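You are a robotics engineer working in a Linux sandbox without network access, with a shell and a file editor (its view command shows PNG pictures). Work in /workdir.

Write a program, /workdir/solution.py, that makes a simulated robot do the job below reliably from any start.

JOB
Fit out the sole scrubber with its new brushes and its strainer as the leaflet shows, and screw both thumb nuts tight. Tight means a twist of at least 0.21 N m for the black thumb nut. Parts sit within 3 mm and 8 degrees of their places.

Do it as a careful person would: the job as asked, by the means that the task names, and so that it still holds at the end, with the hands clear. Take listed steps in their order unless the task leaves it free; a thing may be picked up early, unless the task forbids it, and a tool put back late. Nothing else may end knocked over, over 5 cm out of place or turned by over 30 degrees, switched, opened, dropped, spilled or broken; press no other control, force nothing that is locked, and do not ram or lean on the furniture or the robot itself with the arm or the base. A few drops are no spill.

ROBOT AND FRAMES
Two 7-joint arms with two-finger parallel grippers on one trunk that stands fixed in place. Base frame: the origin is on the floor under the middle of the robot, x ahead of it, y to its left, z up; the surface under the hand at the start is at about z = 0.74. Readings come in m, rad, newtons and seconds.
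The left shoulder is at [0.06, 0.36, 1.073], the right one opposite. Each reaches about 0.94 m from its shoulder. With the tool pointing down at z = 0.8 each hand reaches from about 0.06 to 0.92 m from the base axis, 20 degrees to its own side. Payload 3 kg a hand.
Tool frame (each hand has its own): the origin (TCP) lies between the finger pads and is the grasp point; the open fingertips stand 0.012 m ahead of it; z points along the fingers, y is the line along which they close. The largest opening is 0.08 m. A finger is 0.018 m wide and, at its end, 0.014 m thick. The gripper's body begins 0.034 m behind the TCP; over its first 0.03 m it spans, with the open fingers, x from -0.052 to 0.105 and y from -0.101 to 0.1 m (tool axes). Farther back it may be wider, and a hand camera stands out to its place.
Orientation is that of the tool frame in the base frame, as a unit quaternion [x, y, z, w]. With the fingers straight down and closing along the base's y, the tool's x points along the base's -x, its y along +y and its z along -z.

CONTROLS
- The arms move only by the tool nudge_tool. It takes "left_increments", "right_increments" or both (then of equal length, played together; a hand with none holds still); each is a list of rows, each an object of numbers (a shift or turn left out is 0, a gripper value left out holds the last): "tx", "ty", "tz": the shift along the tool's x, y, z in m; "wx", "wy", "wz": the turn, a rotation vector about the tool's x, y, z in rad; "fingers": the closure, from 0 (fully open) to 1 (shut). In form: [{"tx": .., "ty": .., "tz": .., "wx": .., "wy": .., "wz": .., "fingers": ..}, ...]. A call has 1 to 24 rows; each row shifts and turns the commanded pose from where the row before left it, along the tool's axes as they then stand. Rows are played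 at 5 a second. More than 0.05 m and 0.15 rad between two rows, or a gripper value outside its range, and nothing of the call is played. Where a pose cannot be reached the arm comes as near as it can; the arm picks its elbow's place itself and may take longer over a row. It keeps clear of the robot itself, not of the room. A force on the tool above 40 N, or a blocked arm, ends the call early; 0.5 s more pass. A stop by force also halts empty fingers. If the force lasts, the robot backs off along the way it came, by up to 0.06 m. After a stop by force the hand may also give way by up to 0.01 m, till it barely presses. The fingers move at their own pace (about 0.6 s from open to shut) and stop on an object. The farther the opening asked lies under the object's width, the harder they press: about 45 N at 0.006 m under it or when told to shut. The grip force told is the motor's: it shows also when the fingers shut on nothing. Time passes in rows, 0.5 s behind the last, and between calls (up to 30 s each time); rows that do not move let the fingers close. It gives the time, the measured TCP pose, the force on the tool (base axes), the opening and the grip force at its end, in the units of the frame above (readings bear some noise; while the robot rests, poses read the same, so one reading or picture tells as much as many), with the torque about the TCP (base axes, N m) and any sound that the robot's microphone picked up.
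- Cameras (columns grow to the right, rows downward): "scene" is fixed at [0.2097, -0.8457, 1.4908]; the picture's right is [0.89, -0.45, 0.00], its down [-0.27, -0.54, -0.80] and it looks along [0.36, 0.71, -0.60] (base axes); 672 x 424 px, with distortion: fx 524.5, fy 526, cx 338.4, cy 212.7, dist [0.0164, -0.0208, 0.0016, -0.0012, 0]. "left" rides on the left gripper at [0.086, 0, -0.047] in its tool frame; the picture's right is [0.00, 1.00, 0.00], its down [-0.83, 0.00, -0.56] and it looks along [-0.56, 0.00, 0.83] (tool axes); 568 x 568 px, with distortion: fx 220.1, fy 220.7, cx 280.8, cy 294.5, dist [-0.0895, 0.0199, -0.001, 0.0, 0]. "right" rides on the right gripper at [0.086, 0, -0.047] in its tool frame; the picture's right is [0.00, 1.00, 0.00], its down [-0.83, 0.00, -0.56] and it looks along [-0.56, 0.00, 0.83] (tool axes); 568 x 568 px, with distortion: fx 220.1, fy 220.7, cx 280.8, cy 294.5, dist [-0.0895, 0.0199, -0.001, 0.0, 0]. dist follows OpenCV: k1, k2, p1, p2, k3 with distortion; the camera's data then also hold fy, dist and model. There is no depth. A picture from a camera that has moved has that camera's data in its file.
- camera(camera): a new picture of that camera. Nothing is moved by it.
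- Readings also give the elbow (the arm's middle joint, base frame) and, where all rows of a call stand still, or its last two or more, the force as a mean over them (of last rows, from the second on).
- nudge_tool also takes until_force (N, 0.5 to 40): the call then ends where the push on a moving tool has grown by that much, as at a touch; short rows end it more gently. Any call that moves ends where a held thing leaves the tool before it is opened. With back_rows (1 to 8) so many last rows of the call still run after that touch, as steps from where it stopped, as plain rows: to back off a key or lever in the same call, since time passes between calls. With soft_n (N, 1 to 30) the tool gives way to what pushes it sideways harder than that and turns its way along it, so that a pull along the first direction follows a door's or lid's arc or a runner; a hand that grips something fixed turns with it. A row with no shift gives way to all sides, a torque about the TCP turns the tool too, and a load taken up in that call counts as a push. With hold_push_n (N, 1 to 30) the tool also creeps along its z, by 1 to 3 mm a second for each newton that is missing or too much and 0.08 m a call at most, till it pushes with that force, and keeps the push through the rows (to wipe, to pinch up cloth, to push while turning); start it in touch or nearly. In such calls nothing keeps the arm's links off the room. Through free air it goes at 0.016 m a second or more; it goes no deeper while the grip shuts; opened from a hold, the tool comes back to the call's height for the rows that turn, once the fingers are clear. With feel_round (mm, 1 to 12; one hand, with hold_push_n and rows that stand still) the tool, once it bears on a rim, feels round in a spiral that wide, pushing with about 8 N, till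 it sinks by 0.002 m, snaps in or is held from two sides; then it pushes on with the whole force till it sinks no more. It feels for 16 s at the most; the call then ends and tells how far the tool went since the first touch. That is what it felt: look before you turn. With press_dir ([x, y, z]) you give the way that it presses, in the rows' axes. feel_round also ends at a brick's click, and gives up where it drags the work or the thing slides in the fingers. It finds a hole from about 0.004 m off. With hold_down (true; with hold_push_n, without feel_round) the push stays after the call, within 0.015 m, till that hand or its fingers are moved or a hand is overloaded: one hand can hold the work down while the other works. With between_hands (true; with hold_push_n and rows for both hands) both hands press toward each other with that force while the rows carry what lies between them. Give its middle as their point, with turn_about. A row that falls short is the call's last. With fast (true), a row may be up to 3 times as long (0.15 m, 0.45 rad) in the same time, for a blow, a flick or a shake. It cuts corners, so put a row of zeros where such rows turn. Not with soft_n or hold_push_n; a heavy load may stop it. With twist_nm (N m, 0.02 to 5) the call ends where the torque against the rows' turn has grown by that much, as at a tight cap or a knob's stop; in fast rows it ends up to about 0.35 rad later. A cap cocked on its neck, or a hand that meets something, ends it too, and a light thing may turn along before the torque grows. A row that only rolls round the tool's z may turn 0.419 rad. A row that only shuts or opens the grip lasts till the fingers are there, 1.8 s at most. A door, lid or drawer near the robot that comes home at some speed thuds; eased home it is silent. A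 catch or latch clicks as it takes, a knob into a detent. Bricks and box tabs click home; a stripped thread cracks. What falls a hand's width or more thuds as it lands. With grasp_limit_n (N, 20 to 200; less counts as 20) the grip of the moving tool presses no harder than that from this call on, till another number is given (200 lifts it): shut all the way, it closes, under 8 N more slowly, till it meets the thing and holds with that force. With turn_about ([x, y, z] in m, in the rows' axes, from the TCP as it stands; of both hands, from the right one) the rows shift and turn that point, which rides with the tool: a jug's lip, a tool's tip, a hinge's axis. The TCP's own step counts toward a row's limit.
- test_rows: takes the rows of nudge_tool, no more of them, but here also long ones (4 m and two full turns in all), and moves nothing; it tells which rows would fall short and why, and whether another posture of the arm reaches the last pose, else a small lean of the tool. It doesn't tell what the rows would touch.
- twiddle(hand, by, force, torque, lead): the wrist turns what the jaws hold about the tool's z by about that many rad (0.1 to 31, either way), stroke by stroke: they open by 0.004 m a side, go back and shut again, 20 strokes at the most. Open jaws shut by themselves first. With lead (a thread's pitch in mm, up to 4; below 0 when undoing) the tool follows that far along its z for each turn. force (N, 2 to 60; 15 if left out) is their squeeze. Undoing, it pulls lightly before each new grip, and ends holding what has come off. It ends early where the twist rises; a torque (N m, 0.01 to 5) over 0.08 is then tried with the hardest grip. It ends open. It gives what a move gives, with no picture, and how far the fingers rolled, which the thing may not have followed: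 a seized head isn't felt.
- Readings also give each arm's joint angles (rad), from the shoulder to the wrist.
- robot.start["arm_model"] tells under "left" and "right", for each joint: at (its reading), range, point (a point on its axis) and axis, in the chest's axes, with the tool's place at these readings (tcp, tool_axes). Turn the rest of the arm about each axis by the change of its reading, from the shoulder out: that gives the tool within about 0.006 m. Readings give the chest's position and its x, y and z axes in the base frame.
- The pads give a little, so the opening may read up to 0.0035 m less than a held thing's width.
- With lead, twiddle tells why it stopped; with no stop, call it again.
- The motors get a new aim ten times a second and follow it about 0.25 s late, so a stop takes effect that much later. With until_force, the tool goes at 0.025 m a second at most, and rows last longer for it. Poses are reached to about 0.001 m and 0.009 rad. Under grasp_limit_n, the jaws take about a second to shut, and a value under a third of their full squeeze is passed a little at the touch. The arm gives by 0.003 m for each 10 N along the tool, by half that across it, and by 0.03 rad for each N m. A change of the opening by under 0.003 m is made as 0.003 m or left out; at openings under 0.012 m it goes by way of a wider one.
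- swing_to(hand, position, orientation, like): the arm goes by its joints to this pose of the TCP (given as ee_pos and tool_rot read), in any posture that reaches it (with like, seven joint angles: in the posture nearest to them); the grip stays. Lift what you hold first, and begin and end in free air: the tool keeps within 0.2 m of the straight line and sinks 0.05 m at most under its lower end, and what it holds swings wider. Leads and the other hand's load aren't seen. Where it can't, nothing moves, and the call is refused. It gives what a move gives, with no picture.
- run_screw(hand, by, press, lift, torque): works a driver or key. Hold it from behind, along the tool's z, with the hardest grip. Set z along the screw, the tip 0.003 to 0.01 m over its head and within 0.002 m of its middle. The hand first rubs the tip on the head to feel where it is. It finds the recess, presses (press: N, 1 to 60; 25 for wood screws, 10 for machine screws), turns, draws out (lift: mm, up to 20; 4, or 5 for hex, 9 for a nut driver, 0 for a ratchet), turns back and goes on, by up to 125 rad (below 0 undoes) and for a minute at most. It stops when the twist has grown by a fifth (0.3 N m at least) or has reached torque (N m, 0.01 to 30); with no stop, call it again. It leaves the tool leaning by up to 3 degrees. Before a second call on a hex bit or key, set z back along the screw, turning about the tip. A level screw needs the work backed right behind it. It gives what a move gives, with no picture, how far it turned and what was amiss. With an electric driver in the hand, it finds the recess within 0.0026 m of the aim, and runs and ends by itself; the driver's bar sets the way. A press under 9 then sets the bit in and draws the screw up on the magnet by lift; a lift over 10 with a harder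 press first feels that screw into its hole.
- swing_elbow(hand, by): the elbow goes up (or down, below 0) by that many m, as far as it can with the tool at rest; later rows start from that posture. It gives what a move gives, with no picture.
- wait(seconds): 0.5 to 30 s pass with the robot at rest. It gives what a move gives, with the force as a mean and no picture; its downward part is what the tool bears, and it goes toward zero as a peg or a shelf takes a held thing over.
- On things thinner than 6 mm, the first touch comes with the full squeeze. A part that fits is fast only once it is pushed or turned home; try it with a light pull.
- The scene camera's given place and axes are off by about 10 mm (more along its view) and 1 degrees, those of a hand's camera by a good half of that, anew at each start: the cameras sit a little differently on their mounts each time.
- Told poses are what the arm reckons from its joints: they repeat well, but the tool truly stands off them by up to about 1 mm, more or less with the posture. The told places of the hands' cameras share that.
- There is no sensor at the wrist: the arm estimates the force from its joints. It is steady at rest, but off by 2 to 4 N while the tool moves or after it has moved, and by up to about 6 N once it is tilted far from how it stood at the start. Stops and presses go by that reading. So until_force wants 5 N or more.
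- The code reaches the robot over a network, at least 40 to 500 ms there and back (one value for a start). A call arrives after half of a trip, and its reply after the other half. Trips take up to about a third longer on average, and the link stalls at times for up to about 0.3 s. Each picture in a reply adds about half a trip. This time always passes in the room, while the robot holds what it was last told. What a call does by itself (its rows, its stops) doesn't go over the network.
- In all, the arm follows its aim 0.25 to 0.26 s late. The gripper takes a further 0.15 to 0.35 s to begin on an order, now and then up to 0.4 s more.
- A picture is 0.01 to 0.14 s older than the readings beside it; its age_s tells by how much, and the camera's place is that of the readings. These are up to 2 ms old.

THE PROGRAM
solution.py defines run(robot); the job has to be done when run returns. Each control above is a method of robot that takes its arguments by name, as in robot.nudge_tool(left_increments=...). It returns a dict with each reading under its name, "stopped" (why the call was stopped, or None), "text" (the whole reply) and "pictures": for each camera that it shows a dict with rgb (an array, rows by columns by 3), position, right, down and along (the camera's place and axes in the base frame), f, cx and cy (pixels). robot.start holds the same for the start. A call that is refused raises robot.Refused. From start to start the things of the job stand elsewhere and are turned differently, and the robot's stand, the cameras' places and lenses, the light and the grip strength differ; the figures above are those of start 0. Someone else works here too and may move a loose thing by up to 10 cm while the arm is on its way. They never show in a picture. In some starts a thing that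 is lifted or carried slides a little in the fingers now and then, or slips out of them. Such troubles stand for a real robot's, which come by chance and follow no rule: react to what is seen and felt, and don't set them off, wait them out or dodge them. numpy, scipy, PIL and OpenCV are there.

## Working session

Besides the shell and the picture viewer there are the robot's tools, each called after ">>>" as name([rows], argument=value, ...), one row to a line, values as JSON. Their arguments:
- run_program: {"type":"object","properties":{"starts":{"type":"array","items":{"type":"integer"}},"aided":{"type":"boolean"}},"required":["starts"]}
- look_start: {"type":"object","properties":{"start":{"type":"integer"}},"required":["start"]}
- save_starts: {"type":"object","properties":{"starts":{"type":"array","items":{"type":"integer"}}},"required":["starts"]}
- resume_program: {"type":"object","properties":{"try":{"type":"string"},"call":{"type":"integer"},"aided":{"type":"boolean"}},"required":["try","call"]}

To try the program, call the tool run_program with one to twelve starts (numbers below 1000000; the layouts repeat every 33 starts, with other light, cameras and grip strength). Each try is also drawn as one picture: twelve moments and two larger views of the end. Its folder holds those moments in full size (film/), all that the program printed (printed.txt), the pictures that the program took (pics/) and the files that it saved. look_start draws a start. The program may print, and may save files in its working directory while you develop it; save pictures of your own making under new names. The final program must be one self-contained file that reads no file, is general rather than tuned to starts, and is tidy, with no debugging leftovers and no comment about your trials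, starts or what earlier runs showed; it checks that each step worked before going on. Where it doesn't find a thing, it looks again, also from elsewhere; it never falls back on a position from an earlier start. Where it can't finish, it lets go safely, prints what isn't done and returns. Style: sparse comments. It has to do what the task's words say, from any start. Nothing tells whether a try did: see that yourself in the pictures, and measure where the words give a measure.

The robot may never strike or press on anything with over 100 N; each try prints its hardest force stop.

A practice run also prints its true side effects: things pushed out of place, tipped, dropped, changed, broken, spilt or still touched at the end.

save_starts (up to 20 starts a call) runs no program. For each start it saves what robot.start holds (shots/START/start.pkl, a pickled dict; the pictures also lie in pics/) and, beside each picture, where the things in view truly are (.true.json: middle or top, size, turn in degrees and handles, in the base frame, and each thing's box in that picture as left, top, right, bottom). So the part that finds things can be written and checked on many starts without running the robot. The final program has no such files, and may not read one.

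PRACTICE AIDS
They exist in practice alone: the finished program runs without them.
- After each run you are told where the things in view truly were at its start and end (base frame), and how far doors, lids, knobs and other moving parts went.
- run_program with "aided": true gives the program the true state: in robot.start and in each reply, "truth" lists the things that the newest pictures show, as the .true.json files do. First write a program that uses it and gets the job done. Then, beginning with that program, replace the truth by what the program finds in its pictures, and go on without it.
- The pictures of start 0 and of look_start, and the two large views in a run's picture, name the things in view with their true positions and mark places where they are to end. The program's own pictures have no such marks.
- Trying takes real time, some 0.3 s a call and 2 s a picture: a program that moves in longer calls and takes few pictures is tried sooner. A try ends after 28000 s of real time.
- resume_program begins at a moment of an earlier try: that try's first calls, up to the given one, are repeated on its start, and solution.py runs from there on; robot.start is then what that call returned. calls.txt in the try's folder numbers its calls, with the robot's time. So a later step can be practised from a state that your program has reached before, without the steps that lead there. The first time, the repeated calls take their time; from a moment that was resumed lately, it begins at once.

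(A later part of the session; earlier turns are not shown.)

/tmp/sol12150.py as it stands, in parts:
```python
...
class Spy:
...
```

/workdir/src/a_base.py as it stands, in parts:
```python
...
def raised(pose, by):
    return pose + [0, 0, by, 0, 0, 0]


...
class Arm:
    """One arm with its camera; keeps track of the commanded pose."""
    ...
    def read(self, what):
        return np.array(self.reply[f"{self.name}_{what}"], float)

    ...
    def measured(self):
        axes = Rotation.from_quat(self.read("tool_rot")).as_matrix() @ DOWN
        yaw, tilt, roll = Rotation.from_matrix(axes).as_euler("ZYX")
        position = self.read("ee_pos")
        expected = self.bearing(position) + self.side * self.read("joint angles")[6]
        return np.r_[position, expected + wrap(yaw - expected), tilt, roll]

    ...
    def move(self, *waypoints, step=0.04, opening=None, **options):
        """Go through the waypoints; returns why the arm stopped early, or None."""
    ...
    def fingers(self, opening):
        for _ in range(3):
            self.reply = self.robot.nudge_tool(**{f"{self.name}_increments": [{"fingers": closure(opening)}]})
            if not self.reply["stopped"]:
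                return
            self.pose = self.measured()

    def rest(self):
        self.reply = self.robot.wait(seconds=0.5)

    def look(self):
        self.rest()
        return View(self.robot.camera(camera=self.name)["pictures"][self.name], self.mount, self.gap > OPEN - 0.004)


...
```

```bash
cd /workdir; python build.py && wc -l solution.py; cat src/dbg.py; cat mkres.py; cat dev.py
```

```text
1481 lines
1481 solution.py

import pickle
DEBUG = {}
NOTES = []
np.set_printoptions(precision=3, suppress=True, linewidth=200)
LOG = []
def log(*a):
    LOG.append('%d ' % DEBUG.get('calls', 0) + ' '.join(str(np.round(x, 3 if np.abs(x).max() < 4 and x.size != 2 else 1).tolist()) if isinstance(x, np.ndarray) else str(x) for x in a))
    if len(LOG) % 10 == 0: open('log.txt', 'w').write('\n'.join(LOG) + '\n')
def plain(x):
    if isinstance(x, Frame): return ('Frame', *x.origin, x.yaw) + (() if x.lie is UPRIGHT else (x.lie,))
    if isinstance(x, Part): return ('Part', x.kind.name, plain(x.frame))
    if isinstance(x, Place): return ('Place', x.kind.name, *x[1:])
    if isinstance(x, Job): return dict(loose=[plain(p) for p in x.loose], leaflet=plain(x.leaflet.frame), bodies=[plain(a.body) for a in x.arms], mounts=[a.mount for a in x.arms], fitted=[plain(p) for p in x.fitted])
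    return x
def note(label, view=None, **info):
    d = dict(label=label, call=DEBUG.get('calls'), **{k: plain(v) for k, v in info.items()})
    if view is not None:
        d['view'] = {k: v for k, v in view.__dict__.items() if k not in ('rgb', 'edges', 'red_edges')}; d['pic'] = DEBUG['pic']; d['truth'] = DEBUG.get('truth')
    NOTES.append(d)
class Spy:
    def __init__(self, robot):
        self.r, self.start, self.Refused = robot, robot.start, robot.Refused; DEBUG['calls'] = 0
    def __getattr__(self, name):
        def call(**k):
            rep = getattr(self.r, name)(**k); DEBUG['calls'] += 1
            if name == 'camera': DEBUG['pic'] = '%03d_%s' % (DEBUG['calls'], k['camera']); DEBUG['truth'] = rep.get('truth')
            for line in rep['text'].splitlines():
                if any(w in line.lower() for w in ('sound', 'heard', 'thud', 'click', 'microphone')): log('  SOUND', line[:200])
            if rep.get('stopped') and 'changed by as much' not in rep['stopped'] and name != 'twiddle': log('  STOP', rep['stopped'])
            return rep
        return call
    def finish(self):
        open('log.txt', 'w').write('\n'.join(LOG) + '\n'); pickle.dump(NOTES, open('notes.pkl', 'wb'))
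def wrist_error(arm):
    m = arm.robot.start['arm_model'][arm.name]; q = arm.read('joint angles'); p = np.array(m['point'][5], float)
    for k in range(4, -1, -1):
        p = Rotation.from_rotvec(np.array(m['axis'][k]) * (q[k] - m['at'][k])).apply(p - m['point'][k]) + m['point'][k]
    return 1000 * np.linalg.norm(p + arm.robot.start['chest position'] - wrist(arm, arm.measured())[0])
KIT = [place.kind for places in steps() for place in places]
# experiment that goes on with the job from a moment of an earlier try:  mkres.py RUN NFITTED_EXPR BODY
from dev import *
from build import build
run=sys.argv[1]; s=int(run.split('start')[1]); n=[n for n in notes(run) if n['label']=='survey'][0]; J=job_of(n,s)
L=lambda x:np.asarray(x,float).tolist()
code='''
def run(robot):
    robot = Spy(robot); job = Job(robot)
    for arm, body, mount, home, q in zip(job.arms, %r, %r, %r, %r):
        arm.body, arm.mount, arm.home, arm.home_joints = Frame(*body), np.array(mount), np.array(home), np.array(q)
    job.leaflet = Leaflet(Frame(*%r)); P = job.open_places; job.fitted = %s
    try:
%s
    except Exception:
        import traceback; print(traceback.format_exc()[-600:])
    for arm in job.arms: job.park(arm)
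    robot.finish()
'''%([L([*a.body.origin,a.body.yaw]) for a in J.arms],[L(a.mount) for a in J.arms],[L(a.home) for a in J.arms],[L(a.home_joints) for a in J.arms],L([*J.leaflet.frame.origin,J.leaflet.frame.yaw]),sys.argv[2],'\n'.join('        '+l for l in sys.argv[3].split('\\n')))
s=build(True)+code; compile(s,'x','exec'); open('solution.py','w').write(s)
import sys,pickle,glob,json,importlib.util,numpy as np,cv2
from mont import mont
def lib(*names):
    from build import build; src=build(True)
    import os; f='/tmp/sol%d.py'%os.getpid(); open(f,'w').write(src)
    spec=importlib.util.spec_from_file_location('sol',f); m=importlib.util.module_from_spec(spec); spec.loader.exec_module(m); return m
S=lib()
def mk(d):
    v=S.View.__new__(S.View); v.hand_open=True; v.__dict__.update(d); v.rgb=v.rgb.astype(np.float32); return v
def data(run):
    D=pickle.load(open(run+'/data.pkl','rb'))
    for n in('left','right'):
        for k in('cal','survey'): D[n][k]=[mk(d) for d in D[n][k]]
    return D
def bgr(v): return v.rgb[:,:,::-1].astype(np.uint8).copy()
def truth(s):
    T={}
    for c in('scene','left','right'):
        for t in json.load(open(f'/workdir/shots/{s%33}/pics/000_{c}.true.json'))['things']: T[(t['name'],*t['centre'])]=t
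    return list(T.values())
def ortho(v,c,z,half=0.04,res=0.0005):
    g=np.arange(-half,half,res); X,Y=np.meshgrid(c[0]-g,c[1]-g,indexing='ij')
    return S.sample(v.rgb,v.project(np.stack([X,Y,np.full_like(X,z)],-1)))
NM={'splash disc':S.DISC,'black brush ring':S.BLACK_RING,'blue brush ring':S.BLUE_RING,'white brush ring':S.WHITE_RING,'orange spacer':S.SPACER,'clamp flange':S.FLANGE,'red strip brush':S.STRIP,'drain strainer':S.STRAINER}
np.set_printoptions(precision=3,suppress=True,linewidth=200)
import os
KINDS={k.name:k for k in S.KIT}
def unplain(x):
    if isinstance(x,tuple) and x and x[0]=='Frame': return S.Frame(*x[1:])
    if isinstance(x,tuple) and x and x[0]=='Part': return S.Part(KINDS[x[1]],unplain(x[2]))
    if isinstance(x,tuple) and x and x[0]=='Place': return S.Place(KINDS[x[1]],*x[2:])
    return x
class N(dict):
    def __getattr__(s,k):
        if k=='v':
            if '_v' not in s: s['_v']=mk(dict(s['view'],rgb=cv2.imread(s['file'])[:,:,::-1]))
            return s['_v']
        return unplain(s[k])
def notes(run,off=0):
    run=run if run.startswith('runs') else 'runs/'+run
    calls=[int(l.split()[0]) for l in open(run+'/calls.txt') if l.strip().endswith('camera')]
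    pics=sorted((f for f in glob.glob(run+'/pics/*.png') if not os.path.basename(f).startswith('000')),key=lambda f:int(os.path.basename(f).split('_')[0]))
    out=[]
    for n in pickle.load(open(run+'/notes.pkl','rb')):
        n=N(n); n['run']=run
        if 'pic' in n: n['file']=pics[len(pics)-len(calls)+calls.index(off+int(n['pic'].split('_')[0]))]
        out.append(n)
    return out
def crop(v,point,half=70,k=4,pts=None,text=None):
    c=v.project(point)
    M=np.array([[k,0,k*(half-c[0])],[0,k,k*(half-c[1])]]); im=cv2.warpAffine(bgr(v),M,(int(2*half*k),int(2*half*k)),flags=cv2.INTER_CUBIC)
    if pts is not None:
        for u in v.project(pts): cv2.circle(im,tuple(np.round(M@np.r_[u,1]).astype(int).tolist()),1,(0,255,0),-1)
    if text: cv2.putText(im,text,(4,16),0,0.5,(0,255,255),1)
    return im
def outline(v,p):
    sh=~S.hidden(p.kind.points,p.frame.to_local(v.at),p.kind.solids,0.03,12)
    return p.frame.to_world(p.kind.points[sh])
import types
def job_of(n,s,fitted=0):
    J=S.Job(types.SimpleNamespace(start=pickle.load(open(f'shots/{s%33}/start.pkl','rb')))); d=n['job']
    for a,b,m in zip(J.arms,d['bodies'],d['mounts']): a.body=unplain(b); a.mount=m
    J.loose=[unplain(p) for p in d['loose']]; J.leaflet=S.Leaflet(unplain(d['leaflet']))
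    J.fitted=[unplain(p) for p in d['fitted']] if 'fitted' in d else J.open_places[:fitted]
    return J
```

>>> run_program(starts=[207])

```text
start 207: the program ran to its end; ended at 1359 s after 784 calls; force stops 0; side effects: none; picture: runs/047_start207/film.png
truly, at the start (base frame, m): splash disc middle [0.799, -0.115, 0.747], turned 86.0 degrees; black brush ring middle [0.777, 0.265, 0.75], turned -68.0 degrees; orange spacer middle [0.512, 0.306, 0.747], turned 50.0 degrees; blue brush ring middle [0.469, 0.104, 0.75], turned -16.0 degrees; orange spacer middle [0.652, 0.139, 0.747], turned -70.0 degrees; white brush ring middle [0.587, 0.198, 0.75], turned -1.0 degrees; clamp flange middle [0.407, 0.243, 0.746], turned 171.0 degrees; red strip brush middle [0.808, 0.16, 0.757], turned -6.0 degrees; splash disc middle [0.49, 0.013, 0.747], turned 119.0 degrees; black brush ring middle [0.767, -0.247, 0.75], turned -176.0 degrees; orange spacer middle [0.708, -0.438, 0.747], turned 71.0 degrees; blue brush ring middle [0.591, -0.428, 0.75], turned 167.0 degrees; orange spacer middle [0.543, -0.287, 0.747], turned -35.0 degrees; white brush ring middle [0.628, -0.535, 0.75], turned 169.0 degrees; clamp flange middle [0.925, -0.41, 0.746], turned -45.0 degrees; red strip brush middle [0.475, -0.393, 0.757], turned 174.0 degrees
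truly, at the end (base frame, m): splash disc middle [0.635, -0.132, 0.797], turned 60.0 degrees; black brush ring middle [0.635, 0.032, 0.814], turned -78.0 degrees; blue brush ring middle [0.635, 0.033, 0.848], turned -16.0 degrees; white brush ring middle [0.635, 0.032, 0.882], turned -10.0 degrees; splash disc middle [0.635, 0.032, 0.797], turned 118.0 degrees; black brush ring middle [0.635, -0.132, 0.814], turned -167.0 degrees; orange spacer middle [0.635, -0.132, 0.831], turned 82.0 degrees; blue brush ring middle [0.635, -0.131, 0.848], turned 177.0 degrees; orange spacer middle [0.635, -0.132, 0.864], turned -45.0 degrees; white brush ring middle [0.635, -0.132, 0.881], turned 179.0 degrees; clamp flange middle [0.947, -0.42, 0.746], turned -45.0 degrees; red strip brush middle [0.636, -0.075, 0.796], turned 90.0 degrees; black thumb nut middle [0.667, 0.413, 0.75], turned 107.0 degrees; black thumb nut middle [0.596, -0.32, 0.75], turned -112.0 degrees
Stopped: a clamp flange could not be fitted: the hands cannot get at it. Not fitted: clamp flange, thumb nut, thumb nut
```

```bash
cd /workdir; grep -n -A60 "clamp flange" runs/047_start207/log.txt | cut -c1-260 | head -90
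```

```text
98:458 clamp flange right 0.1 [0.406, 0.243, 0.754, 0.349, 0.0, 0.0] [0.635, -0.132, 0.906, 0.175, 0.0, 0.0] Place
99-463  look 0.46 [0.8, 0.9] q [0.7, 0.8, 0.4, 1.6, -0.3, 0.9, 0.9] w 17
100-468  gap 0.1 [0.2, -0.0, 0.502] 29.0
101-472  body [-0.0, -0.1] -0.0006 q [0.2, 0.3, 0.2, 1.9, -0.1, 0.9, 0.3] w 4
102-477  in [0.0, 0.0] [0.407, 0.294, 0.404] 6 [2.4, 3.3, 1.1]
103-484  seated 0.46 0.09
104:484 clamp flange right 6.7 [0.921, -0.411, 0.762, 0.524, -0.48, -0.14] [0.765, -0.419, 0.762, 0.175, -0.48, 0.0] STAGE
105-484   unwind [0.18, 0.311, 0.213, 1.902, -0.086, 0.937, 0.26]
106-487   before 10 [0.378, -0.399, 1.138]
107-488   elbow 10 [0.378, -0.399, 1.138] [-0.054, 0.644, -0.241, -3.85, 1.662, 3.478]
108-490  look 0.54 [-0.2, 1.3] q [-0.2, 1.1, 0.2, 1.0, 0.1, 0.5, -0.7] w 10
109-495  gap -38.2 [0.6, 0.8, 4.8] 20.0
110-497  MISHAP the fingers did not close on it
111:542  inspect clamp flange [1054.6, -630.9, 740.5] 0:0.00 true []
112:542  inspect clamp flange [936.5, -417.2, 740.5] 0:0.49 true []
113-542 survey 3 of 3
114:542 clamp flange right 19.2 [0.931, -0.418, 0.762, 0.524, -0.567, -0.14] [0.765, -0.421, 0.762, 0.524, -0.567, 0.0] STAGE
115-542   unwind [-0.209, 1.114, 0.227, 1.026, -0.257, 0.412, -3.108]
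116-546   before 13 [0.38, -0.403, 1.125]
117-547   elbow 14 [0.379, -0.403, 1.125] [0.2, 2.1, 0.2, 5.2, 0.8, -2.0]
118-549  look 0.53 [0.2, 0.0] q [-0.2, 1.2, 0.2, 1.0, 0.1, 0.5, -0.7] w 14
119-554  gap -38.2 [1.6, 1.5, 4.6] 20.1
120-556  MISHAP the fingers did not close on it
121-596   unwind [-2.044, -0.731, 2.391, 1.66, 0.48, 0.956, -1.895]
122-606   SHORT [0.867, -0.428, 0.981, 1.192, -0.195, -0.002] [0.947, -0.434, 0.891, 3.142, 0.611, 0.0] ['right hand out of reach, approached as far as the arm can: row 17 (row 17: the arm is stretched; short by 0.002 m and 0.105 rad)']
123-606   unwind [-0.185, 1.166, 0.197, 0.478, 0.005, 1.452, -1.304]
124:620  inspect clamp flange [672.7, 56.9, 790.5] 89:0.20 true []
125:620  inspect clamp flange [946.3, -433.5, 740.5] 0:0.50 true []
126:620  inspect clamp flange [660.9, -109.9, 790.5] 89:0.15 true []
127-620 survey 3 of 3
128:620 clamp flange right 24.3 [0.941, -0.434, 0.762, 2.967, 0.698, -0.14] [0.769, -0.415, 0.762, 1.396, 0.698, 0.0] STAGE
129-621   unwind [-0.361, -0.126, -0.192, 2.297, -0.028, 0.97, -0.534]
130-625   before 46 [0.375, -0.439, 1.106]
131-626   elbow 35 [0.377, -0.426, 1.112] [0.975, -0.671, 0.376, 0.967, 2.479, -0.364]
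132-628  look 0.50 [-0.7, -0.5] q [-0.3, 1.2, 0.3, 1.0, -0.3, 0.3, -3.0] w 36
133-633  gap -38.2 [2.2, -1.2, 4.9] 23.0
134-635  MISHAP the fingers did not close on it
135:692  inspect clamp flange [940.2, -356.5, 740.5] 89:0.13 true []
136:692  inspect clamp flange [947.4, -419.4, 740.5] 0:0.51 true []
137:692  inspect clamp flange [641.5, 115.8, 740.5] 0:0.00 true []
138:692  inspect clamp flange [984.2, 113.9, 740.5] 0:0.00 true []
139:692  inspect clamp flange [1059.1, -342.9, 740.5] 0:0.00 true []
140-692 survey 3 of 3
141-692  MISHAP the hands cannot get at it
142:736  inspect clamp flange [1052.9, -624.9, 740.5] 0:0.00 true []
143:736  inspect clamp flange [947.2, -419.5, 740.5] 0:0.50 true []
144-736 survey 3 of 3
145-736  MISHAP the hands cannot get at it
146:782  inspect clamp flange [947.4, -419.6, 740.5] 0:0.48 true []
147-782 survey 3 of 3
148-782  MISHAP the hands cannot get at it
```

```bash
cd /workdir; sed -n 1,140p src/b_parts.py
```

```text
# ---------------------------------------------------------------- shapes

class Solid:
    """An upright prism whose ground plan is a rectangle grown by a radius."""

    def __init__(self, radius, bottom, top, half=(0.0, 0.0), frame=Frame(0, 0, 0, 0)):
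        self.radius, self.bottom, self.top, self.half, self.frame = radius, bottom, top, np.array(half), frame
        self.highest = frame.origin[2] + top

    def at(self, frame):
        return Solid(self.radius, self.bottom, self.top, self.half, frame)

    def distance(self, points):
        p = self.frame.to_local(points)
        dx, dy = np.abs(p[..., 0]) - self.half[0], np.abs(p[..., 1]) - self.half[1]
        return corner(corner(dx, dy) - self.radius, np.maximum(p[..., 2] - self.top, self.bottom - p[..., 2]))

    def rim(self, z):
        """Points round the prism at that height, with their tangents."""
        if not self.half.any():
            angle = np.linspace(0, 2 * np.pi, 16 if self.radius < 0.01 else 32, endpoint=False)
            normals = np.c_[np.cos(angle), np.sin(angle), 0 * angle]
            return self.radius * normals + z * UP, np.cross(UP, normals)
        points, tangents = [], []
        for axis, sign in product((0, 1), (-1, 1)):
            middle, along = sign * np.eye(3)[axis] * (self.half[axis] + self.radius), np.eye(3)[1 - axis]
            for share in np.linspace(-0.9, 0.9, 12):
                points.append(middle + along * share * self.half[1 - axis] + z * UP)
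                tangents.append(along)
        return np.array(points), np.array(tangents)


class Leaflet:
    """The board behind the scrubber; it leans back from the middle of its lower edge."""
    HALF_WIDTH, LENGTH, LEAN = 0.21, 0.3, 0.47

    def __init__(self, frame):
        self.frame, self.highest = frame, frame.origin[2] + self.LENGTH

    def distance(self, points):
        x, y, z = np.moveaxis(self.frame.to_local(points), -1, 0)
        steepest = self.LEAN - 0.05
        front = z * np.sin(steepest) - x * np.cos(steepest)
        return corner(corner(front, z - self.LENGTH * np.cos(steepest)), np.abs(y) - self.HALF_WIDTH) - 0.002


def corner(a, b):
    """The distance from the meet of two square-standing half spaces, given the distance from each."""
    return np.hypot(np.maximum(a, 0), np.maximum(b, 0)) + np.minimum(np.maximum(a, b), 0)


def foot(body):
    return Solid(0, -BODY_HEIGHT, 0.008 - BODY_HEIGHT, BODY_HALF + [0, FOOT], body)


def hidden(points, eye, solids, depth=0.2, steps=40):
    rays = points[..., None, :] + unit(eye - points)[..., None, :] * np.linspace(0, depth, steps + 1)[1:, None]
    return np.min([solid.distance(rays) for solid in solids] + [np.ones(rays.shape[:-1])], 0).min(-1) < -0.0003


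class Kind:
    """A sort of part, measured in mm from the middle of its underside.

    Sections are (radius, bottom, top), the widest first. The tint is its colour over the table's;
    on a patchy part it changes much with the view. The leans are the angles in degrees at which it
    can come to rest after a fall. A blind bore shows on the underside only; a fuzzy outline is faint.
    """

    def __init__(self, name, sections, grip_height, width, tint, leans, bore=6.5, blind=False, half=(0, 0),
                 patchy=False, fuzzy=False):
        self.name, self.grip_height, self.width = name, grip_height * MM, width * MM
        self.tint, self.patchy, self.fuzzy, self.round = np.array(tint), patchy, fuzzy, not any(half)
        self.falls = [turn(int(self.round), np.radians(lean)) for lean in leans]
        self.reversible = 180 not in leans
        self.solids = [Solid(*np.multiply(section, MM), np.multiply(half, MM)) for section in sections]
        self.height = max(solid.top for solid in self.solids)
        widest = self.solids[0]
        self.radius = widest.radius + np.hypot(*widest.half)
        self.hull = Solid(widest.radius, 0, self.height, widest.half)
        self.waist = (widest.bottom + widest.top) / 2 if self.round else self.height / 2
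        rims = [widest.rim(widest.bottom), widest.rim(widest.top)]
        rims += [solid.rim(solid.top if solid.top > widest.top else solid.bottom) for solid in self.solids[1:]]
        ends = (0,) if blind else (0, self.height)
        rims += [Solid(bore * MM, 0, 0).rim(z) for z in ends if bore]
        self.points, self.tangents = (np.concatenate(column) for column in zip(*rims))
        self.face = widest.rim(widest.top)[0] * [0.75, 0.75, 1]

    def flanks(self, eye):
        """Points on the lines where a round part's wall turns away from the eye."""
        side = unit(np.cross(UP, eye))
        return np.array([sign * solid.radius * side + z * UP for solid in self.solids for sign in (-1, 1)
                         for z in np.arange(solid.bottom + MM, solid.top, 0.002)])


RING = [(28, 0, 19), (13, 19, 20)]
STRAINER = Kind("strainer", [(15, 0, 10), (6.7, 10, 28)], 25.5, 13, (0.58, 0.55, 0.62), (90, 115, 180),
                bore=0, patchy=True)
STRIP = Kind("red strip brush", [(2.7, 1.2, 13.3), (0, 13.3, 33)], 31, 29.2, (0.5, 0.18, 0.17), (-94, 94, 180),
             bore=0, half=(47, 12), patchy=True)
DISC = Kind("splash disc", [(28, 0, 3), (12.5, 3, 14)], 16.5, 24.6, (0.67, 0.72, 0.85), (180,))
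BLACK_RING = Kind("black ring", RING, 15.5, 56, (0.16, 0.15, 0.18), (90,), fuzzy=True)
BLUE_RING = Kind("blue ring", RING, 15.5, 56, (0.2, 0.36, 0.8), (90,), fuzzy=True)
WHITE_RING = Kind("white ring", RING, 15.5, 56, (0.86, 0.89, 0.99), (90,), fuzzy=True)
SPACER = Kind("spacer", [(12, 0, 14)], 15, 23, (1.1, 0.77, 0.36), (90,))
FLANGE = Kind("clamp flange", [(20, 0, 8.5), (16, 8.5, 12)], 13.5, 38.2, (0.85, 0.72, 0.85), (90, 180), patchy=True)
NUT = Kind("thumb nut", [(16, 4.5, 19.2), (9.5, 0, 4.5)], 17, 30.7, (0.3, 0.3, 0.34), (90, 180), bore=4.5, blind=True)
ON_END = turn(1, np.radians(94))
STACK = (DISC, BLACK_RING, SPACER, BLUE_RING, SPACER, WHITE_RING, FLANGE, NUT)


class Part:
    """A part where it lies. A fallen strip is righted in two grips, by way of standing on its end."""

    def __init__(self, kind, frame):
        self.kind, self.frame = kind, frame
        self.hull = kind.hull.at(frame)
        self.middle = frame.to_world(kind.height / 2 * UP)
        self.upright = frame.lie is UPRIGHT
        self.on_side = abs(frame.lie[2, 2]) < 0.7
        self.any_yaw = kind.round and not self.on_side
        self.needs_upending = kind is STRIP and not self.upright and frame.lie is not ON_END
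        self.width = kind.width if self.upright else np.ptp(kind.points @ frame.lie[1])
        self.spot = at_height(self.middle, frame.origin[2] + (kind.points @ frame.lie[2]).min() * (not self.upright))
        self.on_deck = self.spot[2] > TABLE_Z + BODY_HEIGHT / 2


def resting(kind, spot, yaw=0.0, lie=UPRIGHT):
    """The part as it rests with its middle over the spot."""
    x, y, _ = spot - turn(2, yaw) @ lie @ UP * kind.height / 2
    lowest = 0.0 if lie is UPRIGHT else (kind.points @ lie[2]).min()
    return Part(kind, Frame(x, y, spot[2] - lowest, yaw, lie))


# ---------------------------------------------------------------- finding things

LEAST_SCORE = 0.2
```

```bash
cd /workdir; for r in runs/*_start108 runs/*_start141 runs/*_start174 runs/*_start9; do echo $r; grep -A8 "clamp flange.*STAGE" $r/log.txt | cut -c1-200; done; echo; grep -h -A6 "STAGE" runs/04[0-5]*/log.txt | grep -E "STAGE| gap " | cut -c1-170 | tail -120
```

```text
runs/028_start108
535 clamp flange right 7.0 [0.922, -0.413, 0.761, 0.698, -0.48, -0.14] [0.765, -0.42, 0.762, 0.0, -0.48, 0.0] STAGE
538  look 0.51 [0.2, 2.0] q [-0.4, 1.2, 0.5, 0.9, -0.3, 0.6, -0.7] w 27
543  gap -1.1 [-0.17, -1.186, -0.683] 34.9
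546  laid [0.4, -1.1, 0.2, 3.3, 1.7, -4.9]
550 clamp flange right 0.0 [0.77, -0.42, 0.754, 0.0, 0.0, 0.0] [0.635, 0.032, 0.906, 0.175, 0.0, 0.0] Place
553  look 0.53 [0.0, -1.3] q [-0.4, 0.8, 0.4, 1.5, -0.3, 0.9, 0.1] w 16
558  gap 0.3 [0.7, -0.5, -0.288] 34.6
562  body [-0.4, 0.6] 0.0008 q [0.1, 0.6, 0.6, 1.5, -0.4, 1.1, 0.6] w 19
566  in [0.0, 0.0] False [0.276, -0.188, -0.2] 4 [-1.8, -0.6, 0.5]
runs/031_start141
runs/041_start174
runs/007_start9

586 thumb nut left 5.3 [0.72, 0.035, 0.759, 0.0, 0.262, 0.0] [0.707, -0.178, 0.759, -3.665, 0.262, 0.0] STAGE
603  gap 0.5 [0.3, -0.1, -0.789] 30.0
571 thumb nut left 6.0 [0.719, 0.036, 0.761, 0.0, 0.262, -0.14] [0.707, -0.178, 0.761, -3.665, 0.262, 0.0] STAGE
579  gap 1.0 [0.3, -0.4, 1.369] 41.8
598  gap 0.3 [0.4, -0.2, 0.322] 42.2
197 red strip brush right 0.5 [0.754, -0.031, 0.771, 0.926, 0.0, 0.0] [0.398, -0.33, 0.77, 0.0, 0.0, 0.0] STAGE
205  gap -1.0 [0.446, -0.451, 0.344] 20.4
221  gap -29.2 [0.202, 0.125, -0.977] 11.9
724 thumb nut right 104.0 [0.491, 0.09, 0.757, -0.175, -0.567, 0.0] [0.497, 0.097, 0.776, 1.92, 1.222, 0.0] STAGE
733  gap -1.9 [-0.361, -0.995, -0.353] 19.6
790 thumb nut right 103.8 [0.506, 0.064, 0.757, -0.175, -0.567, 0.0] [0.497, 0.097, 0.776, 1.92, 1.222, 0.0] STAGE
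799  gap -1.0 [0.239, 0.005, -0.713] 19.4
427 spacer right 5.1 [0.827, -0.028, 0.759, 0.349, -0.218, 0.14] [0.68, -0.18, 0.76, 0.524, -0.218, 0.0] STAGE
436  gap 0.1 [1.2, 0.6, 0.798] 27.9
452  gap -0.6 [0.4, 0.9, -0.189] 27.8
142 strainer left 86.9 [0.818, 0.124, 0.76, 0.176, 0.0, 0.0] [0.767, 0.135, 0.796, -1.396, -0.96, 0.0] STAGE
160  gap -1.5 [1.451, -0.971, 3.743] 23.1
222 strainer left 147.2 [0.788, 0.129, 0.769, -0.698, -0.262, -0.14] [0.437, 0.076, 0.776, -1.745, 1.222, 0.0] STAGE
231  gap -0.7 [-0.427, -0.21, 1.085] 23.1
298 strainer left 12.5 [0.45, 0.087, 0.761, -1.851, -0.393, 0.14] [0.438, 0.054, 0.757, -1.92, 0.916, 0.0] STAGE
306  gap -1.1 [0.352, 0.122, 0.275] 23.1
469 red strip brush left 0.4 [0.774, 0.041, 0.771, 0.02, -0.044, 0.0] [0.398, 0.032, 0.77, -0.175, -0.044, 0.0] STAGE
477  gap -1.1 [-0.742, -0.343, 0.224] 23.5
492  gap -0.7 [0.284, -0.041, -1.475] 23.1
589 thumb nut left 0.6 [0.736, 0.099, 0.759, -0.175, 0.175, 0.0] [0.77, 0.12, 0.759, 0.698, 0.175, 0.0] STAGE
598  gap -0.1 [-0.5, -0.3, -0.851] 20.8
613  gap -0.5 [-0.3, -0.0, -0.271] 19.9
588 thumb nut left 0.6 [0.859, 0.293, 0.759, -0.175, -0.218, 0.0] [0.77, 0.3, 0.759, 0.0, -0.218, 0.0] STAGE
597  gap 0.5 [-0.9, 0.3, -0.138] 22.7
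613  gap 0.5 [0.2, 0.1, 0.626] 23.0
537 thumb nut right 1.1 [0.863, -0.197, 0.76, 0.175, -0.262, 0.0] [0.77, -0.21, 0.759, 0.0, -0.262, 0.0] STAGE
546  gap -0.7 [-0.2, 0.9, 0.025] 28.3
561  gap -0.7 [-0.3, 0.6, 0.036] 28.1
143 red strip brush left 0.4 [0.786, 0.086, 0.772, -0.927, -0.087, 0.0] [0.65, 0.3, 0.771, 0.0, -0.087, 0.0] STAGE
151  gap -1.3 [1.225, -0.224, -0.243] 40.3
166  gap -1.3 [0.3, -0.1, -1.385] 40.0
234 splash disc right 92.5 [0.655, -0.266, 0.764, 0.873, -0.611, 0.14] [0.606, -0.306, 0.776, -0.349, 1.222, 0.0] STAGE
242  gap -56.0 [2.0, 0.262, 2.745] 22.0
500 blue ring left 9.4 [0.846, 0.033, 0.764, -0.873, -0.524, -0.14] [0.74, 0.21, 0.764, 0.175, -0.524, 0.0] STAGE
510  gap 0.2 [1.2, 3.5, 1.645] 31.3
126 red strip brush left 6.3 [0.811, 0.155, 0.772, 1.472, -0.087, -0.28] [0.434, 0.15, 0.771, 0.0, -0.087, 0.0] STAGE
135  gap 0.2 [-0.331, 0.4, 1.542] 26.5
613 thumb nut left 3.9 [0.644, 0.113, 0.759, -1.571, -0.262, 0.0] [0.647, 0.182, 0.759, -0.524, -0.262, 0.0] STAGE
624  gap 0.3 [0.3, -0.9, -0.226] 41.8
127 red strip brush left 8.2 [0.811, 0.097, 0.773, -1.388, -0.262, 0.14] [0.662, -0.225, 0.772, -0.698, -0.262, 0.0] STAGE
135  gap -29.2 [0.822, 0.082, 0.68] 14.2
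182 red strip brush left 25.7 [0.826, 0.044, 0.774, -1.376, -0.524, 0.28] [0.712, -0.217, 0.772, -0.698, -0.524, 0.0] STAGE
236 red strip brush left 30.5 [0.827, 0.044, 0.774, -1.38, -0.524, 0.28] [0.712, -0.217, 0.772, -0.698, -0.524, 0.0] STAGE
290 red strip brush left 40.0 [0.827, 0.044, 0.774, -1.38, -0.524, 0.28] [0.712, -0.217, 0.772, -0.698, -0.524, 0.0] STAGE
344 red strip brush left 49.6 [0.829, 0.044, 0.774, -1.409, -0.524, 0.28] [0.712, -0.217, 0.772, -0.698, -0.524, 0.0] STAGE
353  gap 0.9 [2.76, 2.604, 3.63] 24.4
47 red strip brush right 23.3 [0.842, 0.006, 0.773, 1.793, 0.131, -0.56] [0.77, -0.24, 0.772, 0.0, 0.131, 0.0] STAGE
104 red strip brush right 24.5 [0.847, -0.017, 0.772, 1.793, 0.044, -0.56] [0.746, -0.24, 0.771, 0.0, 0.044, 0.0] STAGE
159 red strip brush right 25.6 [0.845, -0.005, 0.774, 1.786, 0.349, -0.56] [0.76, -0.234, 0.773, -0.524, 0.349, 0.0] STAGE
216 red strip brush right 29.2 [0.839, 0.032, 0.774, 1.776, -0.436, -0.56] [0.794, -0.24, 0.773, 0.0, -0.436, 0.0] STAGE
273 red strip brush right 30.3 [0.851, -0.027, 0.774, 1.773, 0.262, -0.56] [0.734, -0.24, 0.773, 0.0, 0.262, 0.0] STAGE
331 red strip brush right 33.1 [0.839, 0.045, 0.774, 1.755, -0.48, -0.56] [0.806, -0.24, 0.774, 0.0, -0.48, 0.0] STAGE
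388 red strip brush right 33.6 [0.849, -0.002, 0.772, 1.737, 0.087, -0.56] [0.758, -0.24, 0.771, 0.0, 0.087, 0.0] STAGE
445 red strip brush right 36.5 [0.851, -0.013, 0.774, 1.719, 0.305, -0.56] [0.746, -0.24, 0.773, 0.0, 0.305, 0.0] STAGE
501 red strip brush right 44.4 [0.851, -0.0, 0.772, 1.697, 0.087, -0.56] [0.758, -0.24, 0.771, 0.0, 0.087, 0.0] STAGE
45 red strip brush right 15.9 [0.834, -0.016, 0.772, 1.768, 0.131, -0.42] [0.746, -0.236, 0.771, 0.0, 0.131, 0.0] STAGE
58  gap 1.0 [0.8, 0.1, 4.5] 23.0
458 spacer right 6.4 [0.835, -0.031, 0.76, 0.349, -0.262, 0.14] [0.771, -0.029, 0.76, 2.094, -0.262, 0.0] STAGE
467  gap 0.0 [0.023, 0.511, 1.49] 36.3
483  gap -0.8 [-0.5, 0.5, -0.133] 35.5
127 red strip brush left 7.0 [0.754, 0.259, 0.772, 1.395, -0.087, -0.28] [0.475, 0.38, 0.771, -0.349, -0.087, 0.0] STAGE
136  gap -1.1 [0.9, 1.4, 5.1] 41.4
583 thumb nut right 0.5 [0.862, -0.341, 0.758, 0.0, -0.175, 0.0] [0.77, -0.33, 0.759, 0.0, -0.175, 0.0] STAGE
592  gap -0.7 [-0.1, -0.0, 0.77] 41.1
607  gap -0.7 [-0.2, -0.5, 0.644] 41.4
126 red strip brush right 0.5 [0.754, -0.03, 0.771, 0.919, 0.0, 0.0] [0.398, -0.3, 0.77, 0.0, 0.0, 0.0] STAGE
134  gap -0.9 [-0.733, -0.225, -1.353] 34.6
150  gap -1.1 [0.4, -0.2, -1.224] 33.9
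135 red strip brush left 0.1 [0.788, 0.175, 0.771, -0.583, 0.0, 0.0] [0.41, 0.18, 0.77, -0.175, 0.0, 0.0] STAGE
144  gap -1.4 [-0.998, -0.038, 0.631] 38.8
160  gap -1.2 [0.676, 0.336, -1.049] 38.6grep: runs/007_start9/log.txt: No such file or directory
```

```bash
cd /workdir; sed -n 1,260p src/a_base.py
```

```text
"""Fit out the sole scrubber as its leaflet shows and screw both thumb nuts tight.

Both hand cameras are first calibrated on the scrubber's body. Each part is then found, taken,
felt into its place and checked there before the next one is begun. A part that has moved or
fallen is sought again and, where need be, first set upright on a free spot of the table.
"""
from collections import namedtuple
from contextlib import suppress
from functools import cached_property
from itertools import combinations, compress, permutations, product

import cv2
import numpy as np
from scipy.ndimage import gaussian_filter1d, map_coordinates
from scipy.optimize import least_squares, linear_sum_assignment
from scipy.spatial.transform import Rotation

MM = 0.001
UP = np.array([0.0, 0.0, 1.0])
UPRIGHT = np.eye(3)
DOWN = np.diag([-1.0, 1.0, -1.0])
CAMERA_AT = np.array([0.0855, 0.0, -0.0475])
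CAMERA_AXES = np.array([[0.0, -0.8269, -0.5624], [1.0, 0.0, 0.0], [0.0, -0.5624, 0.8269]])
TABLE_Z = 0.74

# The scrubber, from the middle of its deck; x points from the drain to the back.
BODY_HALF = np.array([0.0817, 0.1243])
BODY_HEIGHT = 0.05
FOOT = 0.02
DRAIN = (-0.058, 0.0)
SLOTS = ((0.02, 0.025), (0.02, -0.025))
SPINDLES = ((0.02, 0.082), (0.02, -0.082))
SPINDLE_HEIGHT = 0.128
SHAFT_HEIGHT = 0.114
POCKET_DEPTH = 0.0105

TRAVEL_HEIGHT = 0.24
LOOK_HEIGHT = 0.1
OPEN = 0.08
FELL_SHORT = "the arm fell short"


class Mishap(Exception):
    """A try at a step that went wrong; the step can be tried again."""


class Trouble(Exception):
    """A step that cannot be finished."""


def turn(axis, angle):
    return Rotation.from_rotvec(np.outer(angle, np.eye(3)[axis])).as_matrix().reshape(np.shape(angle) + (3, 3))


def tool_axes(pose):
    """A pose is (x, y, z, yaw, tilt, roll); a positive tilt raises the camera's side."""
    pose = np.asarray(pose, float)
    return turn(2, pose[..., 3]) @ turn(1, pose[..., 4]) @ turn(0, pose[..., 5]) @ DOWN


def unit(v):
    return v / np.maximum(np.linalg.norm(v, axis=-1, keepdims=True), 1e-12)


def wrap(angle, period=2 * np.pi):
    return (angle + period / 2) % period - period / 2


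def at_height(pose, z):
    return np.r_[pose[:2], z, pose[3:]]


def raised(pose, by):
    return pose + [0, 0, by, 0, 0, 0]


def closure(opening):
    return float(np.clip(1 - opening / OPEN, 0, 1))


class Frame:
    """An origin and a turn about the vertical; the lie tells how a fallen thing is tipped."""

    def __init__(self, x, y, z, yaw, lie=UPRIGHT):
        self.origin, self.yaw, self.lie = np.array([x, y, z], float), yaw, lie
        self.axes = turn(2, yaw) @ lie

    def moved(self, shift, swing=0.0):
        return Frame(*(self.origin + shift), self.yaw + swing, self.lie)

    def to_world(self, points):
        return np.asarray(points, float) @ self.axes.T + self.origin

    def to_local(self, points):
        return (np.asarray(points, float) - self.origin) @ self.axes


class View:
    """A hand camera's picture with its pose, corrected by the mount's calibration."""

    def __init__(self, picture, mount, hand_open=True):
        self.rgb, self.hand_open = picture["rgb"].astype(np.float32), hand_open
        self.focal = np.array([picture["f"], picture.get("fy", picture["f"])])
        self.centre = np.array([picture["cx"], picture["cy"]])
        self.dist = np.array(picture.get("dist", np.zeros(5)), float)
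        u, _, vt = np.linalg.svd(np.array([picture[k] for k in ("right", "down", "along")]).T)
        self.told_axes, self.told_at = u @ vt, np.array(picture["position"], float)
        self.tool = self.told_axes @ CAMERA_AXES.T
        self.tcp = self.told_at - self.tool @ CAMERA_AT
        self.set_mount(mount)

    def set_mount(self, mount):
        self.at = self.told_at + self.told_axes @ mount[:3]
        self.axes = self.told_axes @ Rotation.from_rotvec(mount[3:6]).as_matrix()

    @cached_property
    def edges(self):
        return edge_field(np.log(self.rgb + 30), 0.02)

    @cached_property
    def red_edges(self):
        r, g, _ = np.moveaxis(cv2.GaussianBlur(self.rgb, (0, 0), 0.6), -1, 0)
        return edge_field(np.clip((r - g) / (r + g + 20), 0, 0.4), 0.025)

    def project(self, points):
        c = (np.asarray(points, float) - self.at) @ self.axes
        depth = np.maximum(c[..., 2], 1e-4)
        x, y = np.clip(c[..., 0] / depth, -3, 3), np.clip(c[..., 1] / depth, -3, 3)
        k1, k2, p1, p2, k3 = self.dist
        r = x * x + y * y
        gain = 1 + r * (k1 + r * (k2 + r * k3))
        return np.stack([x * gain + 2 * p1 * x * y + p2 * (r + 2 * x * x),
                         y * gain + 2 * p2 * x * y + p1 * (r + 2 * y * y)], -1) * self.focal + self.centre

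    def on_plane(self, pixels, z):
        flat = ((np.asarray(pixels, float) - self.centre) / self.focal).reshape(-1, 1, 2)
        flat = cv2.undistortPointsIter(flat, np.eye(3), self.dist, None, None, (3, 30, 1e-8))[:, 0]
        rays = np.c_[flat, np.ones(len(flat))] @ self.axes.T
        return self.at + rays * ((z - self.at[2]) / np.minimum(rays[:, 2], -1e-3))[:, None]

    def inside(self, pixels, border=3):
        size = np.array(self.rgb.shape[1::-1])
        return ((pixels > border) & (pixels < size - 1 - border)).all(-1)

    def clear_of_hand(self, points):
        """Whether the line of sight to the points passes in front of the fingers or between them."""
        rays = (np.asarray(points, float) - self.at) @ self.tool
        eye = (self.at - self.tcp) @ self.tool
        crossing = eye + rays * (0.012 - eye[0]) / np.minimum(rays[..., :1], -1e-6)
        between = self.hand_open & (np.abs(crossing[..., 1]) < 0.028) & (crossing[..., 2] > -0.022)
        return between | (crossing[..., 2] > 0.015)

    def sees(self, points):
        return self.inside(self.project(points)) & self.clear_of_hand(points)


def edge_field(image, floor):
    """Per pixel: the edge's doubled direction (cosine, sine) and its strength, all up to 1."""
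    gy, gx = np.gradient(np.atleast_3d(cv2.GaussianBlur(image, (0, 0), 0.7)), axis=(0, 1))
    field = np.dstack([(gx * gx - gy * gy).mean(2), (2 * gx * gy).mean(2), (gx * gx + gy * gy).mean(2)])
    return field / (cv2.dilate(field[..., 2], np.ones((3, 3))) + floor ** 2)[..., None]


def sample(image, pixels):
    flat = np.asarray(pixels, np.float32).reshape(-1, 2)
    rows = len(flat) // 1024 + 1
    grid = np.zeros((rows * 1024, 2), np.float32)
    grid[:len(flat)] = flat
    values = cv2.remap(image, grid.reshape(rows, 1024, 2), None, cv2.INTER_LINEAR,
                       borderMode=cv2.BORDER_REPLICATE)
    return values.reshape(rows * 1024, -1)[:len(flat)].reshape(np.shape(pixels)[:-1] + image.shape[2:])


class Arm:
    """One arm with its camera; keeps track of the commanded pose."""

    def __init__(self, robot, name):
        self.robot, self.name = robot, name
        self.side = 1 if name == "left" else -1
        self.reply = robot.start
        self.mount = np.zeros(6)
        self.shoulder = np.array(robot.start["chest position"]) + robot.start["arm_model"][name]["point"][0]
        self.pose = self.measured()
        self.home, self.home_joints = self.pose, self.read("joint angles")
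        self.body = None

    def read(self, what):
        return np.array(self.reply[f"{self.name}_{what}"], float)

    @property
    def table(self):
        return self.body.origin[2] - BODY_HEIGHT

    @property
    def gap(self):
        return float(self.read("finger_gap"))

    @property
    def holding(self):
        return self.gap > 0.006 and self.read("grasp_force") > 6

    def measured(self):
        axes = Rotation.from_quat(self.read("tool_rot")).as_matrix() @ DOWN
        yaw, tilt, roll = Rotation.from_matrix(axes).as_euler("ZYX")
        position = self.read("ee_pos")
        expected = self.bearing(position) + self.side * self.read("joint angles")[6]
        return np.r_[position, expected + wrap(yaw - expected), tilt, roll]

    def bearing(self, position):
        offset = np.asarray(position)[..., :2] - self.shoulder[:2]
        return np.arctan2(offset[..., 1], offset[..., 0])

    @staticmethod
    def rows(poses):
        axes = tool_axes(poses)
        shifts = np.einsum("nij,ni->nj", axes[:-1], np.diff(poses[:, :3], axis=0))
        turns = Rotation.from_matrix(axes[:-1].transpose(0, 2, 1) @ axes[1:]).as_rotvec()
        return [dict(zip(("tx", "ty", "tz", "wx", "wy", "wz"), map(float, row))) for row in np.c_[shifts, turns]]

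    def move(self, *waypoints, step=0.04, opening=None, **options):
        """Go through the waypoints; returns why the arm stopped early, or None."""
        poses = [self.pose]
        for goal in map(np.asarray, waypoints):
            way = goal - poses[-1]
            count = int(np.ceil(max(np.linalg.norm(way[:3]) / step, np.abs(way[3:]).sum() / 0.135) - 1e-3))
            poses += list(np.linspace(poses[-1], goal, count + 1)[1:])
        if len(poses) == 1:
            poses.append(self.pose)
        if step > 0.015:
            poses.insert(1, 0.7 * poses[0] + 0.3 * poses[1])
            poses.insert(-1, 0.3 * poses[-2] + 0.7 * poses[-1])
        poses = np.array(poses)
        rows = self.rows(poses)
        if opening is not None:
            rows[0]["fingers"] = closure(opening)
        for first in range(0, len(rows), 24):
            self.reply = self.robot.nudge_tool(**{f"{self.name}_increments": rows[first:first + 24]}, **options)
            self.pose = poses[min(first + 24, len(rows))]
            error = self.measured() - self.pose
            if self.reply["stopped"] or np.linalg.norm(error[:3]) > 0.004 or np.linalg.norm(error[3:]) > 0.03:
                self.pose = self.measured()
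                return self.reply["stopped"] or FELL_SHORT
            if "until_force" not in options:
                self.pose = self.pose + 0.25 * error
        return None

    def settle(self, pose):
        """Go to a pose nearby and take out what the joints' friction leaves over."""
        for _ in range(5):
            stopped = self.move(pose, step=0.01)
            error = self.measured() - pose
            if stopped or np.linalg.norm(error * [1, 1, 0, 0.04, 0, 0]) < 0.00055:
                break
            self.pose = pose + 0.7 * error

    def swing_home(self):
        """Take up the first posture again; the elbow wanders over many moves."""
        orientation = Rotation.from_matrix(tool_axes(self.home)).as_quat()
        with suppress(self.robot.Refused):
            self.reply = self.robot.swing_to(hand=self.name, position=self.home[:3].tolist(),
```

```bash
cd /workdir; sed -n 260,300p src/a_base.py; sed -n 486,500p runs/047_start207/calls.txt; cat mkexp.py; cat > e6.py <<'EOF'

def run(robot):
    robot = Spy(robot); arm = Arm(robot, 'right')
    pose = arm.measured(); pose = np.array([0.921-0.0002, -0.411+0.0013, 0.7623, 0.524, -0.48, -0.14])
    def P(l): print(l, ((arm.measured()-pose)*1000).round(1), arm.read('contact_force'), arm.read('wrist_torque'), round(arm.gap*1000,1), arm.read('grasp_force'), arm.reply.get('stopped'))
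    P('start')
    arm.move(raised(pose, 0.09), opening=0.0502); P('over')
    arm.move(pose, step=0.004, until_force=8); P('down')
    arm.rest(); P('rest'); arm.look()
    for o in (0.044, 0.040, 0.036, 0.03):
        arm.fingers(o); P('close %g' % o); arm.look()
EOF
python mkexp.py e6.py
```

```text
            self.reply = self.robot.swing_to(hand=self.name, position=self.home[:3].tolist(),
                                             orientation=orientation.tolist(), like=self.home_joints.tolist())
            self.pose = self.measured()

    def raise_elbow(self):
        with suppress(self.robot.Refused):
            self.reply = self.robot.swing_elbow(hand=self.name, by=0.3)
#D            log('  elbow %.0f' % wrist_error(self), self.read('elbow'), (self.measured() - self.pose) * 1000)

    def fingers(self, opening):
        for _ in range(3):
            self.reply = self.robot.nudge_tool(**{f"{self.name}_increments": [{"fingers": closure(opening)}]})
            if not self.reply["stopped"]:
                return
            self.pose = self.measured()

    def rest(self):
        self.reply = self.robot.wait(seconds=0.5)

    def look(self):
        self.rest()
        return View(self.robot.camera(camera=self.name)["pictures"][self.name], self.mount, self.gap > OPEN - 0.004)


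# ---------------------------------------------------------------- the scrubber's body

def green_mask(view):
    r, g, b = np.moveaxis(cv2.GaussianBlur(view.rgb, (0, 0), 1.0), -1, 0)
    return (g > 1.2 * r + 4) & (g > 0.95 * b)


def greenness(view, points):
    return sample(green_mask(view).astype(np.float32), view.project(points))


def long_axis(points):
    x, y = np.linalg.eigh(np.cov(points.T))[1][:, 1]
    return np.arctan2(y, x)


def rough_body(views):
486 757.1 s swing_to
487 761.1 s nudge_tool
488 762.0 s swing_elbow
489 763.1 s wait
490 763.2 s camera
491 764.5 s nudge_tool
492 769.7 s nudge_tool
493 771.3 s nudge_tool
494 772.4 s wait
495 772.6 s camera
496 774.4 s nudge_tool
497 776.2 s nudge_tool
498 781.0 s nudge_tool
499 782.1 s wait
500 782.2 s camera
import sys
from build import build
s=build(True)+open(sys.argv[1]).read(); compile(s,'x','exec'); open('/workdir/solution.py','w').write(s)
```

>>> resume_program(try="047_start207", call=490)

```text
start 207: the program ran to its end; ended at 783 s after 18 calls; force stops 0; side effects: scrubber flange1 is still touched; picture: runs/048_start207/film.png
truly, at the start (base frame, m): splash disc middle [0.799, -0.115, 0.747], turned 86.0 degrees; black brush ring middle [0.777, 0.265, 0.75], turned -68.0 degrees; orange spacer middle [0.512, 0.306, 0.747], turned 50.0 degrees; blue brush ring middle [0.469, 0.104, 0.75], turned -16.0 degrees; orange spacer middle [0.652, 0.139, 0.747], turned -70.0 degrees; white brush ring middle [0.587, 0.198, 0.75], turned -1.0 degrees; clamp flange middle [0.407, 0.243, 0.746], turned 171.0 degrees; red strip brush middle [0.808, 0.16, 0.757], turned -6.0 degrees; splash disc middle [0.49, 0.013, 0.747], turned 119.0 degrees; black brush ring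 middle [0.767, -0.247, 0.75], turned -176.0 degrees; orange spacer middle [0.708, -0.438, 0.747], turned 71.0 degrees; blue brush ring middle [0.591, -0.428, 0.75], turned 167.0 degrees; orange spacer middle [0.543, -0.287, 0.747], turned -35.0 degrees; white brush ring middle [0.628, -0.535, 0.75], turned 169.0 degrees; clamp flange middle [0.925, -0.41, 0.746], turned -45.0 degrees; red strip brush middle [0.475, -0.393, 0.757], turned 174.0 degrees
truly, at the end (base frame, m): splash disc middle [0.635, -0.132, 0.797], turned 60.0 degrees; black brush ring middle [0.635, 0.032, 0.814], turned -78.0 degrees; orange spacer middle [0.635, 0.033, 0.831], turned 41.0 degrees; blue brush ring middle [0.635, 0.033, 0.848], turned -16.0 degrees; orange spacer middle [0.634, 0.032, 0.865], turned -10.0 degrees; white brush ring middle [0.635, 0.032, 0.882], turned -10.0 degrees; clamp flange middle [0.635, -0.132, 0.897], turned 161.0 degrees; red strip brush middle [0.636, -0.025, 0.796], turned -90.0 degrees; splash disc middle [0.635, 0.032, 0.797], turned 118.0 degrees; black brush ring middle [0.635, -0.132, 0.814], turned -167.0 degrees; blue brush ring middle [0.635, -0.131, 0.848], turned 177.0 degrees; white brush ring middle [0.635, -0.132, 0.881], turned 179.0 degrees; clamp flange middle [0.928, -0.412, 0.746], turned -41.0 degrees; red strip brush middle [0.636, -0.075, 0.796], turned 90.0 degrees; drain strainer middle [0.557, -0.05, 0.794], turned 122.0 degrees; black thumb nut middle [0.667, 0.413, 0.75], turned 107.0 degrees
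start [ -0.5  -0.8 100.   -5.5   2.3   4.6] [ 2.2 -0.1  0.6] [-0.12  0.2   0.16] 79.9 0.1 None
over [-0.  -0.  89.4  5.9 -2.1 -3.9] [0.4 0.2 0.2] [-0.05  0.02  0.16] 50.2 0.0 None
down [ 0.2  0.1  0.6  5.9 -2.1 -3.9] [1.6 2.3 0.4] [-0.33  0.17 -0.13] 50.2 0.0 None
rest [ 0.2 -0.   0.7  5.9 -2.1 -3.9] [1.8 2.5 0.5] [-0.36  0.19 -0.11] 50.2 0.1 None
close 0.044 [ 0.2  0.1  0.7  5.9 -2.1 -3.9] [1.8 2.5 0.5] [-0.37  0.18 -0.11] 43.9 0.0 None
close 0.04 [ 0.2  0.1  0.7  5.9 -2.1 -3.9] [1.8 2.5 0.5] [-0.35  0.19 -0.11] 39.9 0.1 None
close 0.036 [ 0.3 -0.   1.   5.9 -2.1 -3.9] [2.  2.2 0.6] [-0.36  0.15 -0.12] 36.0 1.0 None
close 0.03 [ 0.4 -0.   3.1  5.9 -2.1 -3.9] [ 1.6  2.  -0.6] [-0.33  0.12 -0.18] 30.0 0.0 None
```

```bash
cd /workdir; ls runs/048_start207/pics | tail -14; python - <<'EOF'
import cv2,glob,numpy as np
fs=sorted(glob.glob('runs/048_start207/pics/*right.png'))[-5:]
ims=[cv2.resize(cv2.imread(f)[250:430,190:380],None,fx=2.6,fy=2.6,interpolation=cv2.INTER_CUBIC) for f in fs]
ims.append(ims[0]*0)
cv2.imwrite('v/a.png',np.vstack([np.hstack(ims[:3]),np.hstack(ims[3:])]))
EOF
```

```text
541_right.json
541_right.png
546_right.json
546_right.png
549_right.json
549_right.png
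552_right.json
552_right.png
555_right.json
555_right.png
560_right.json
560_right.png
```

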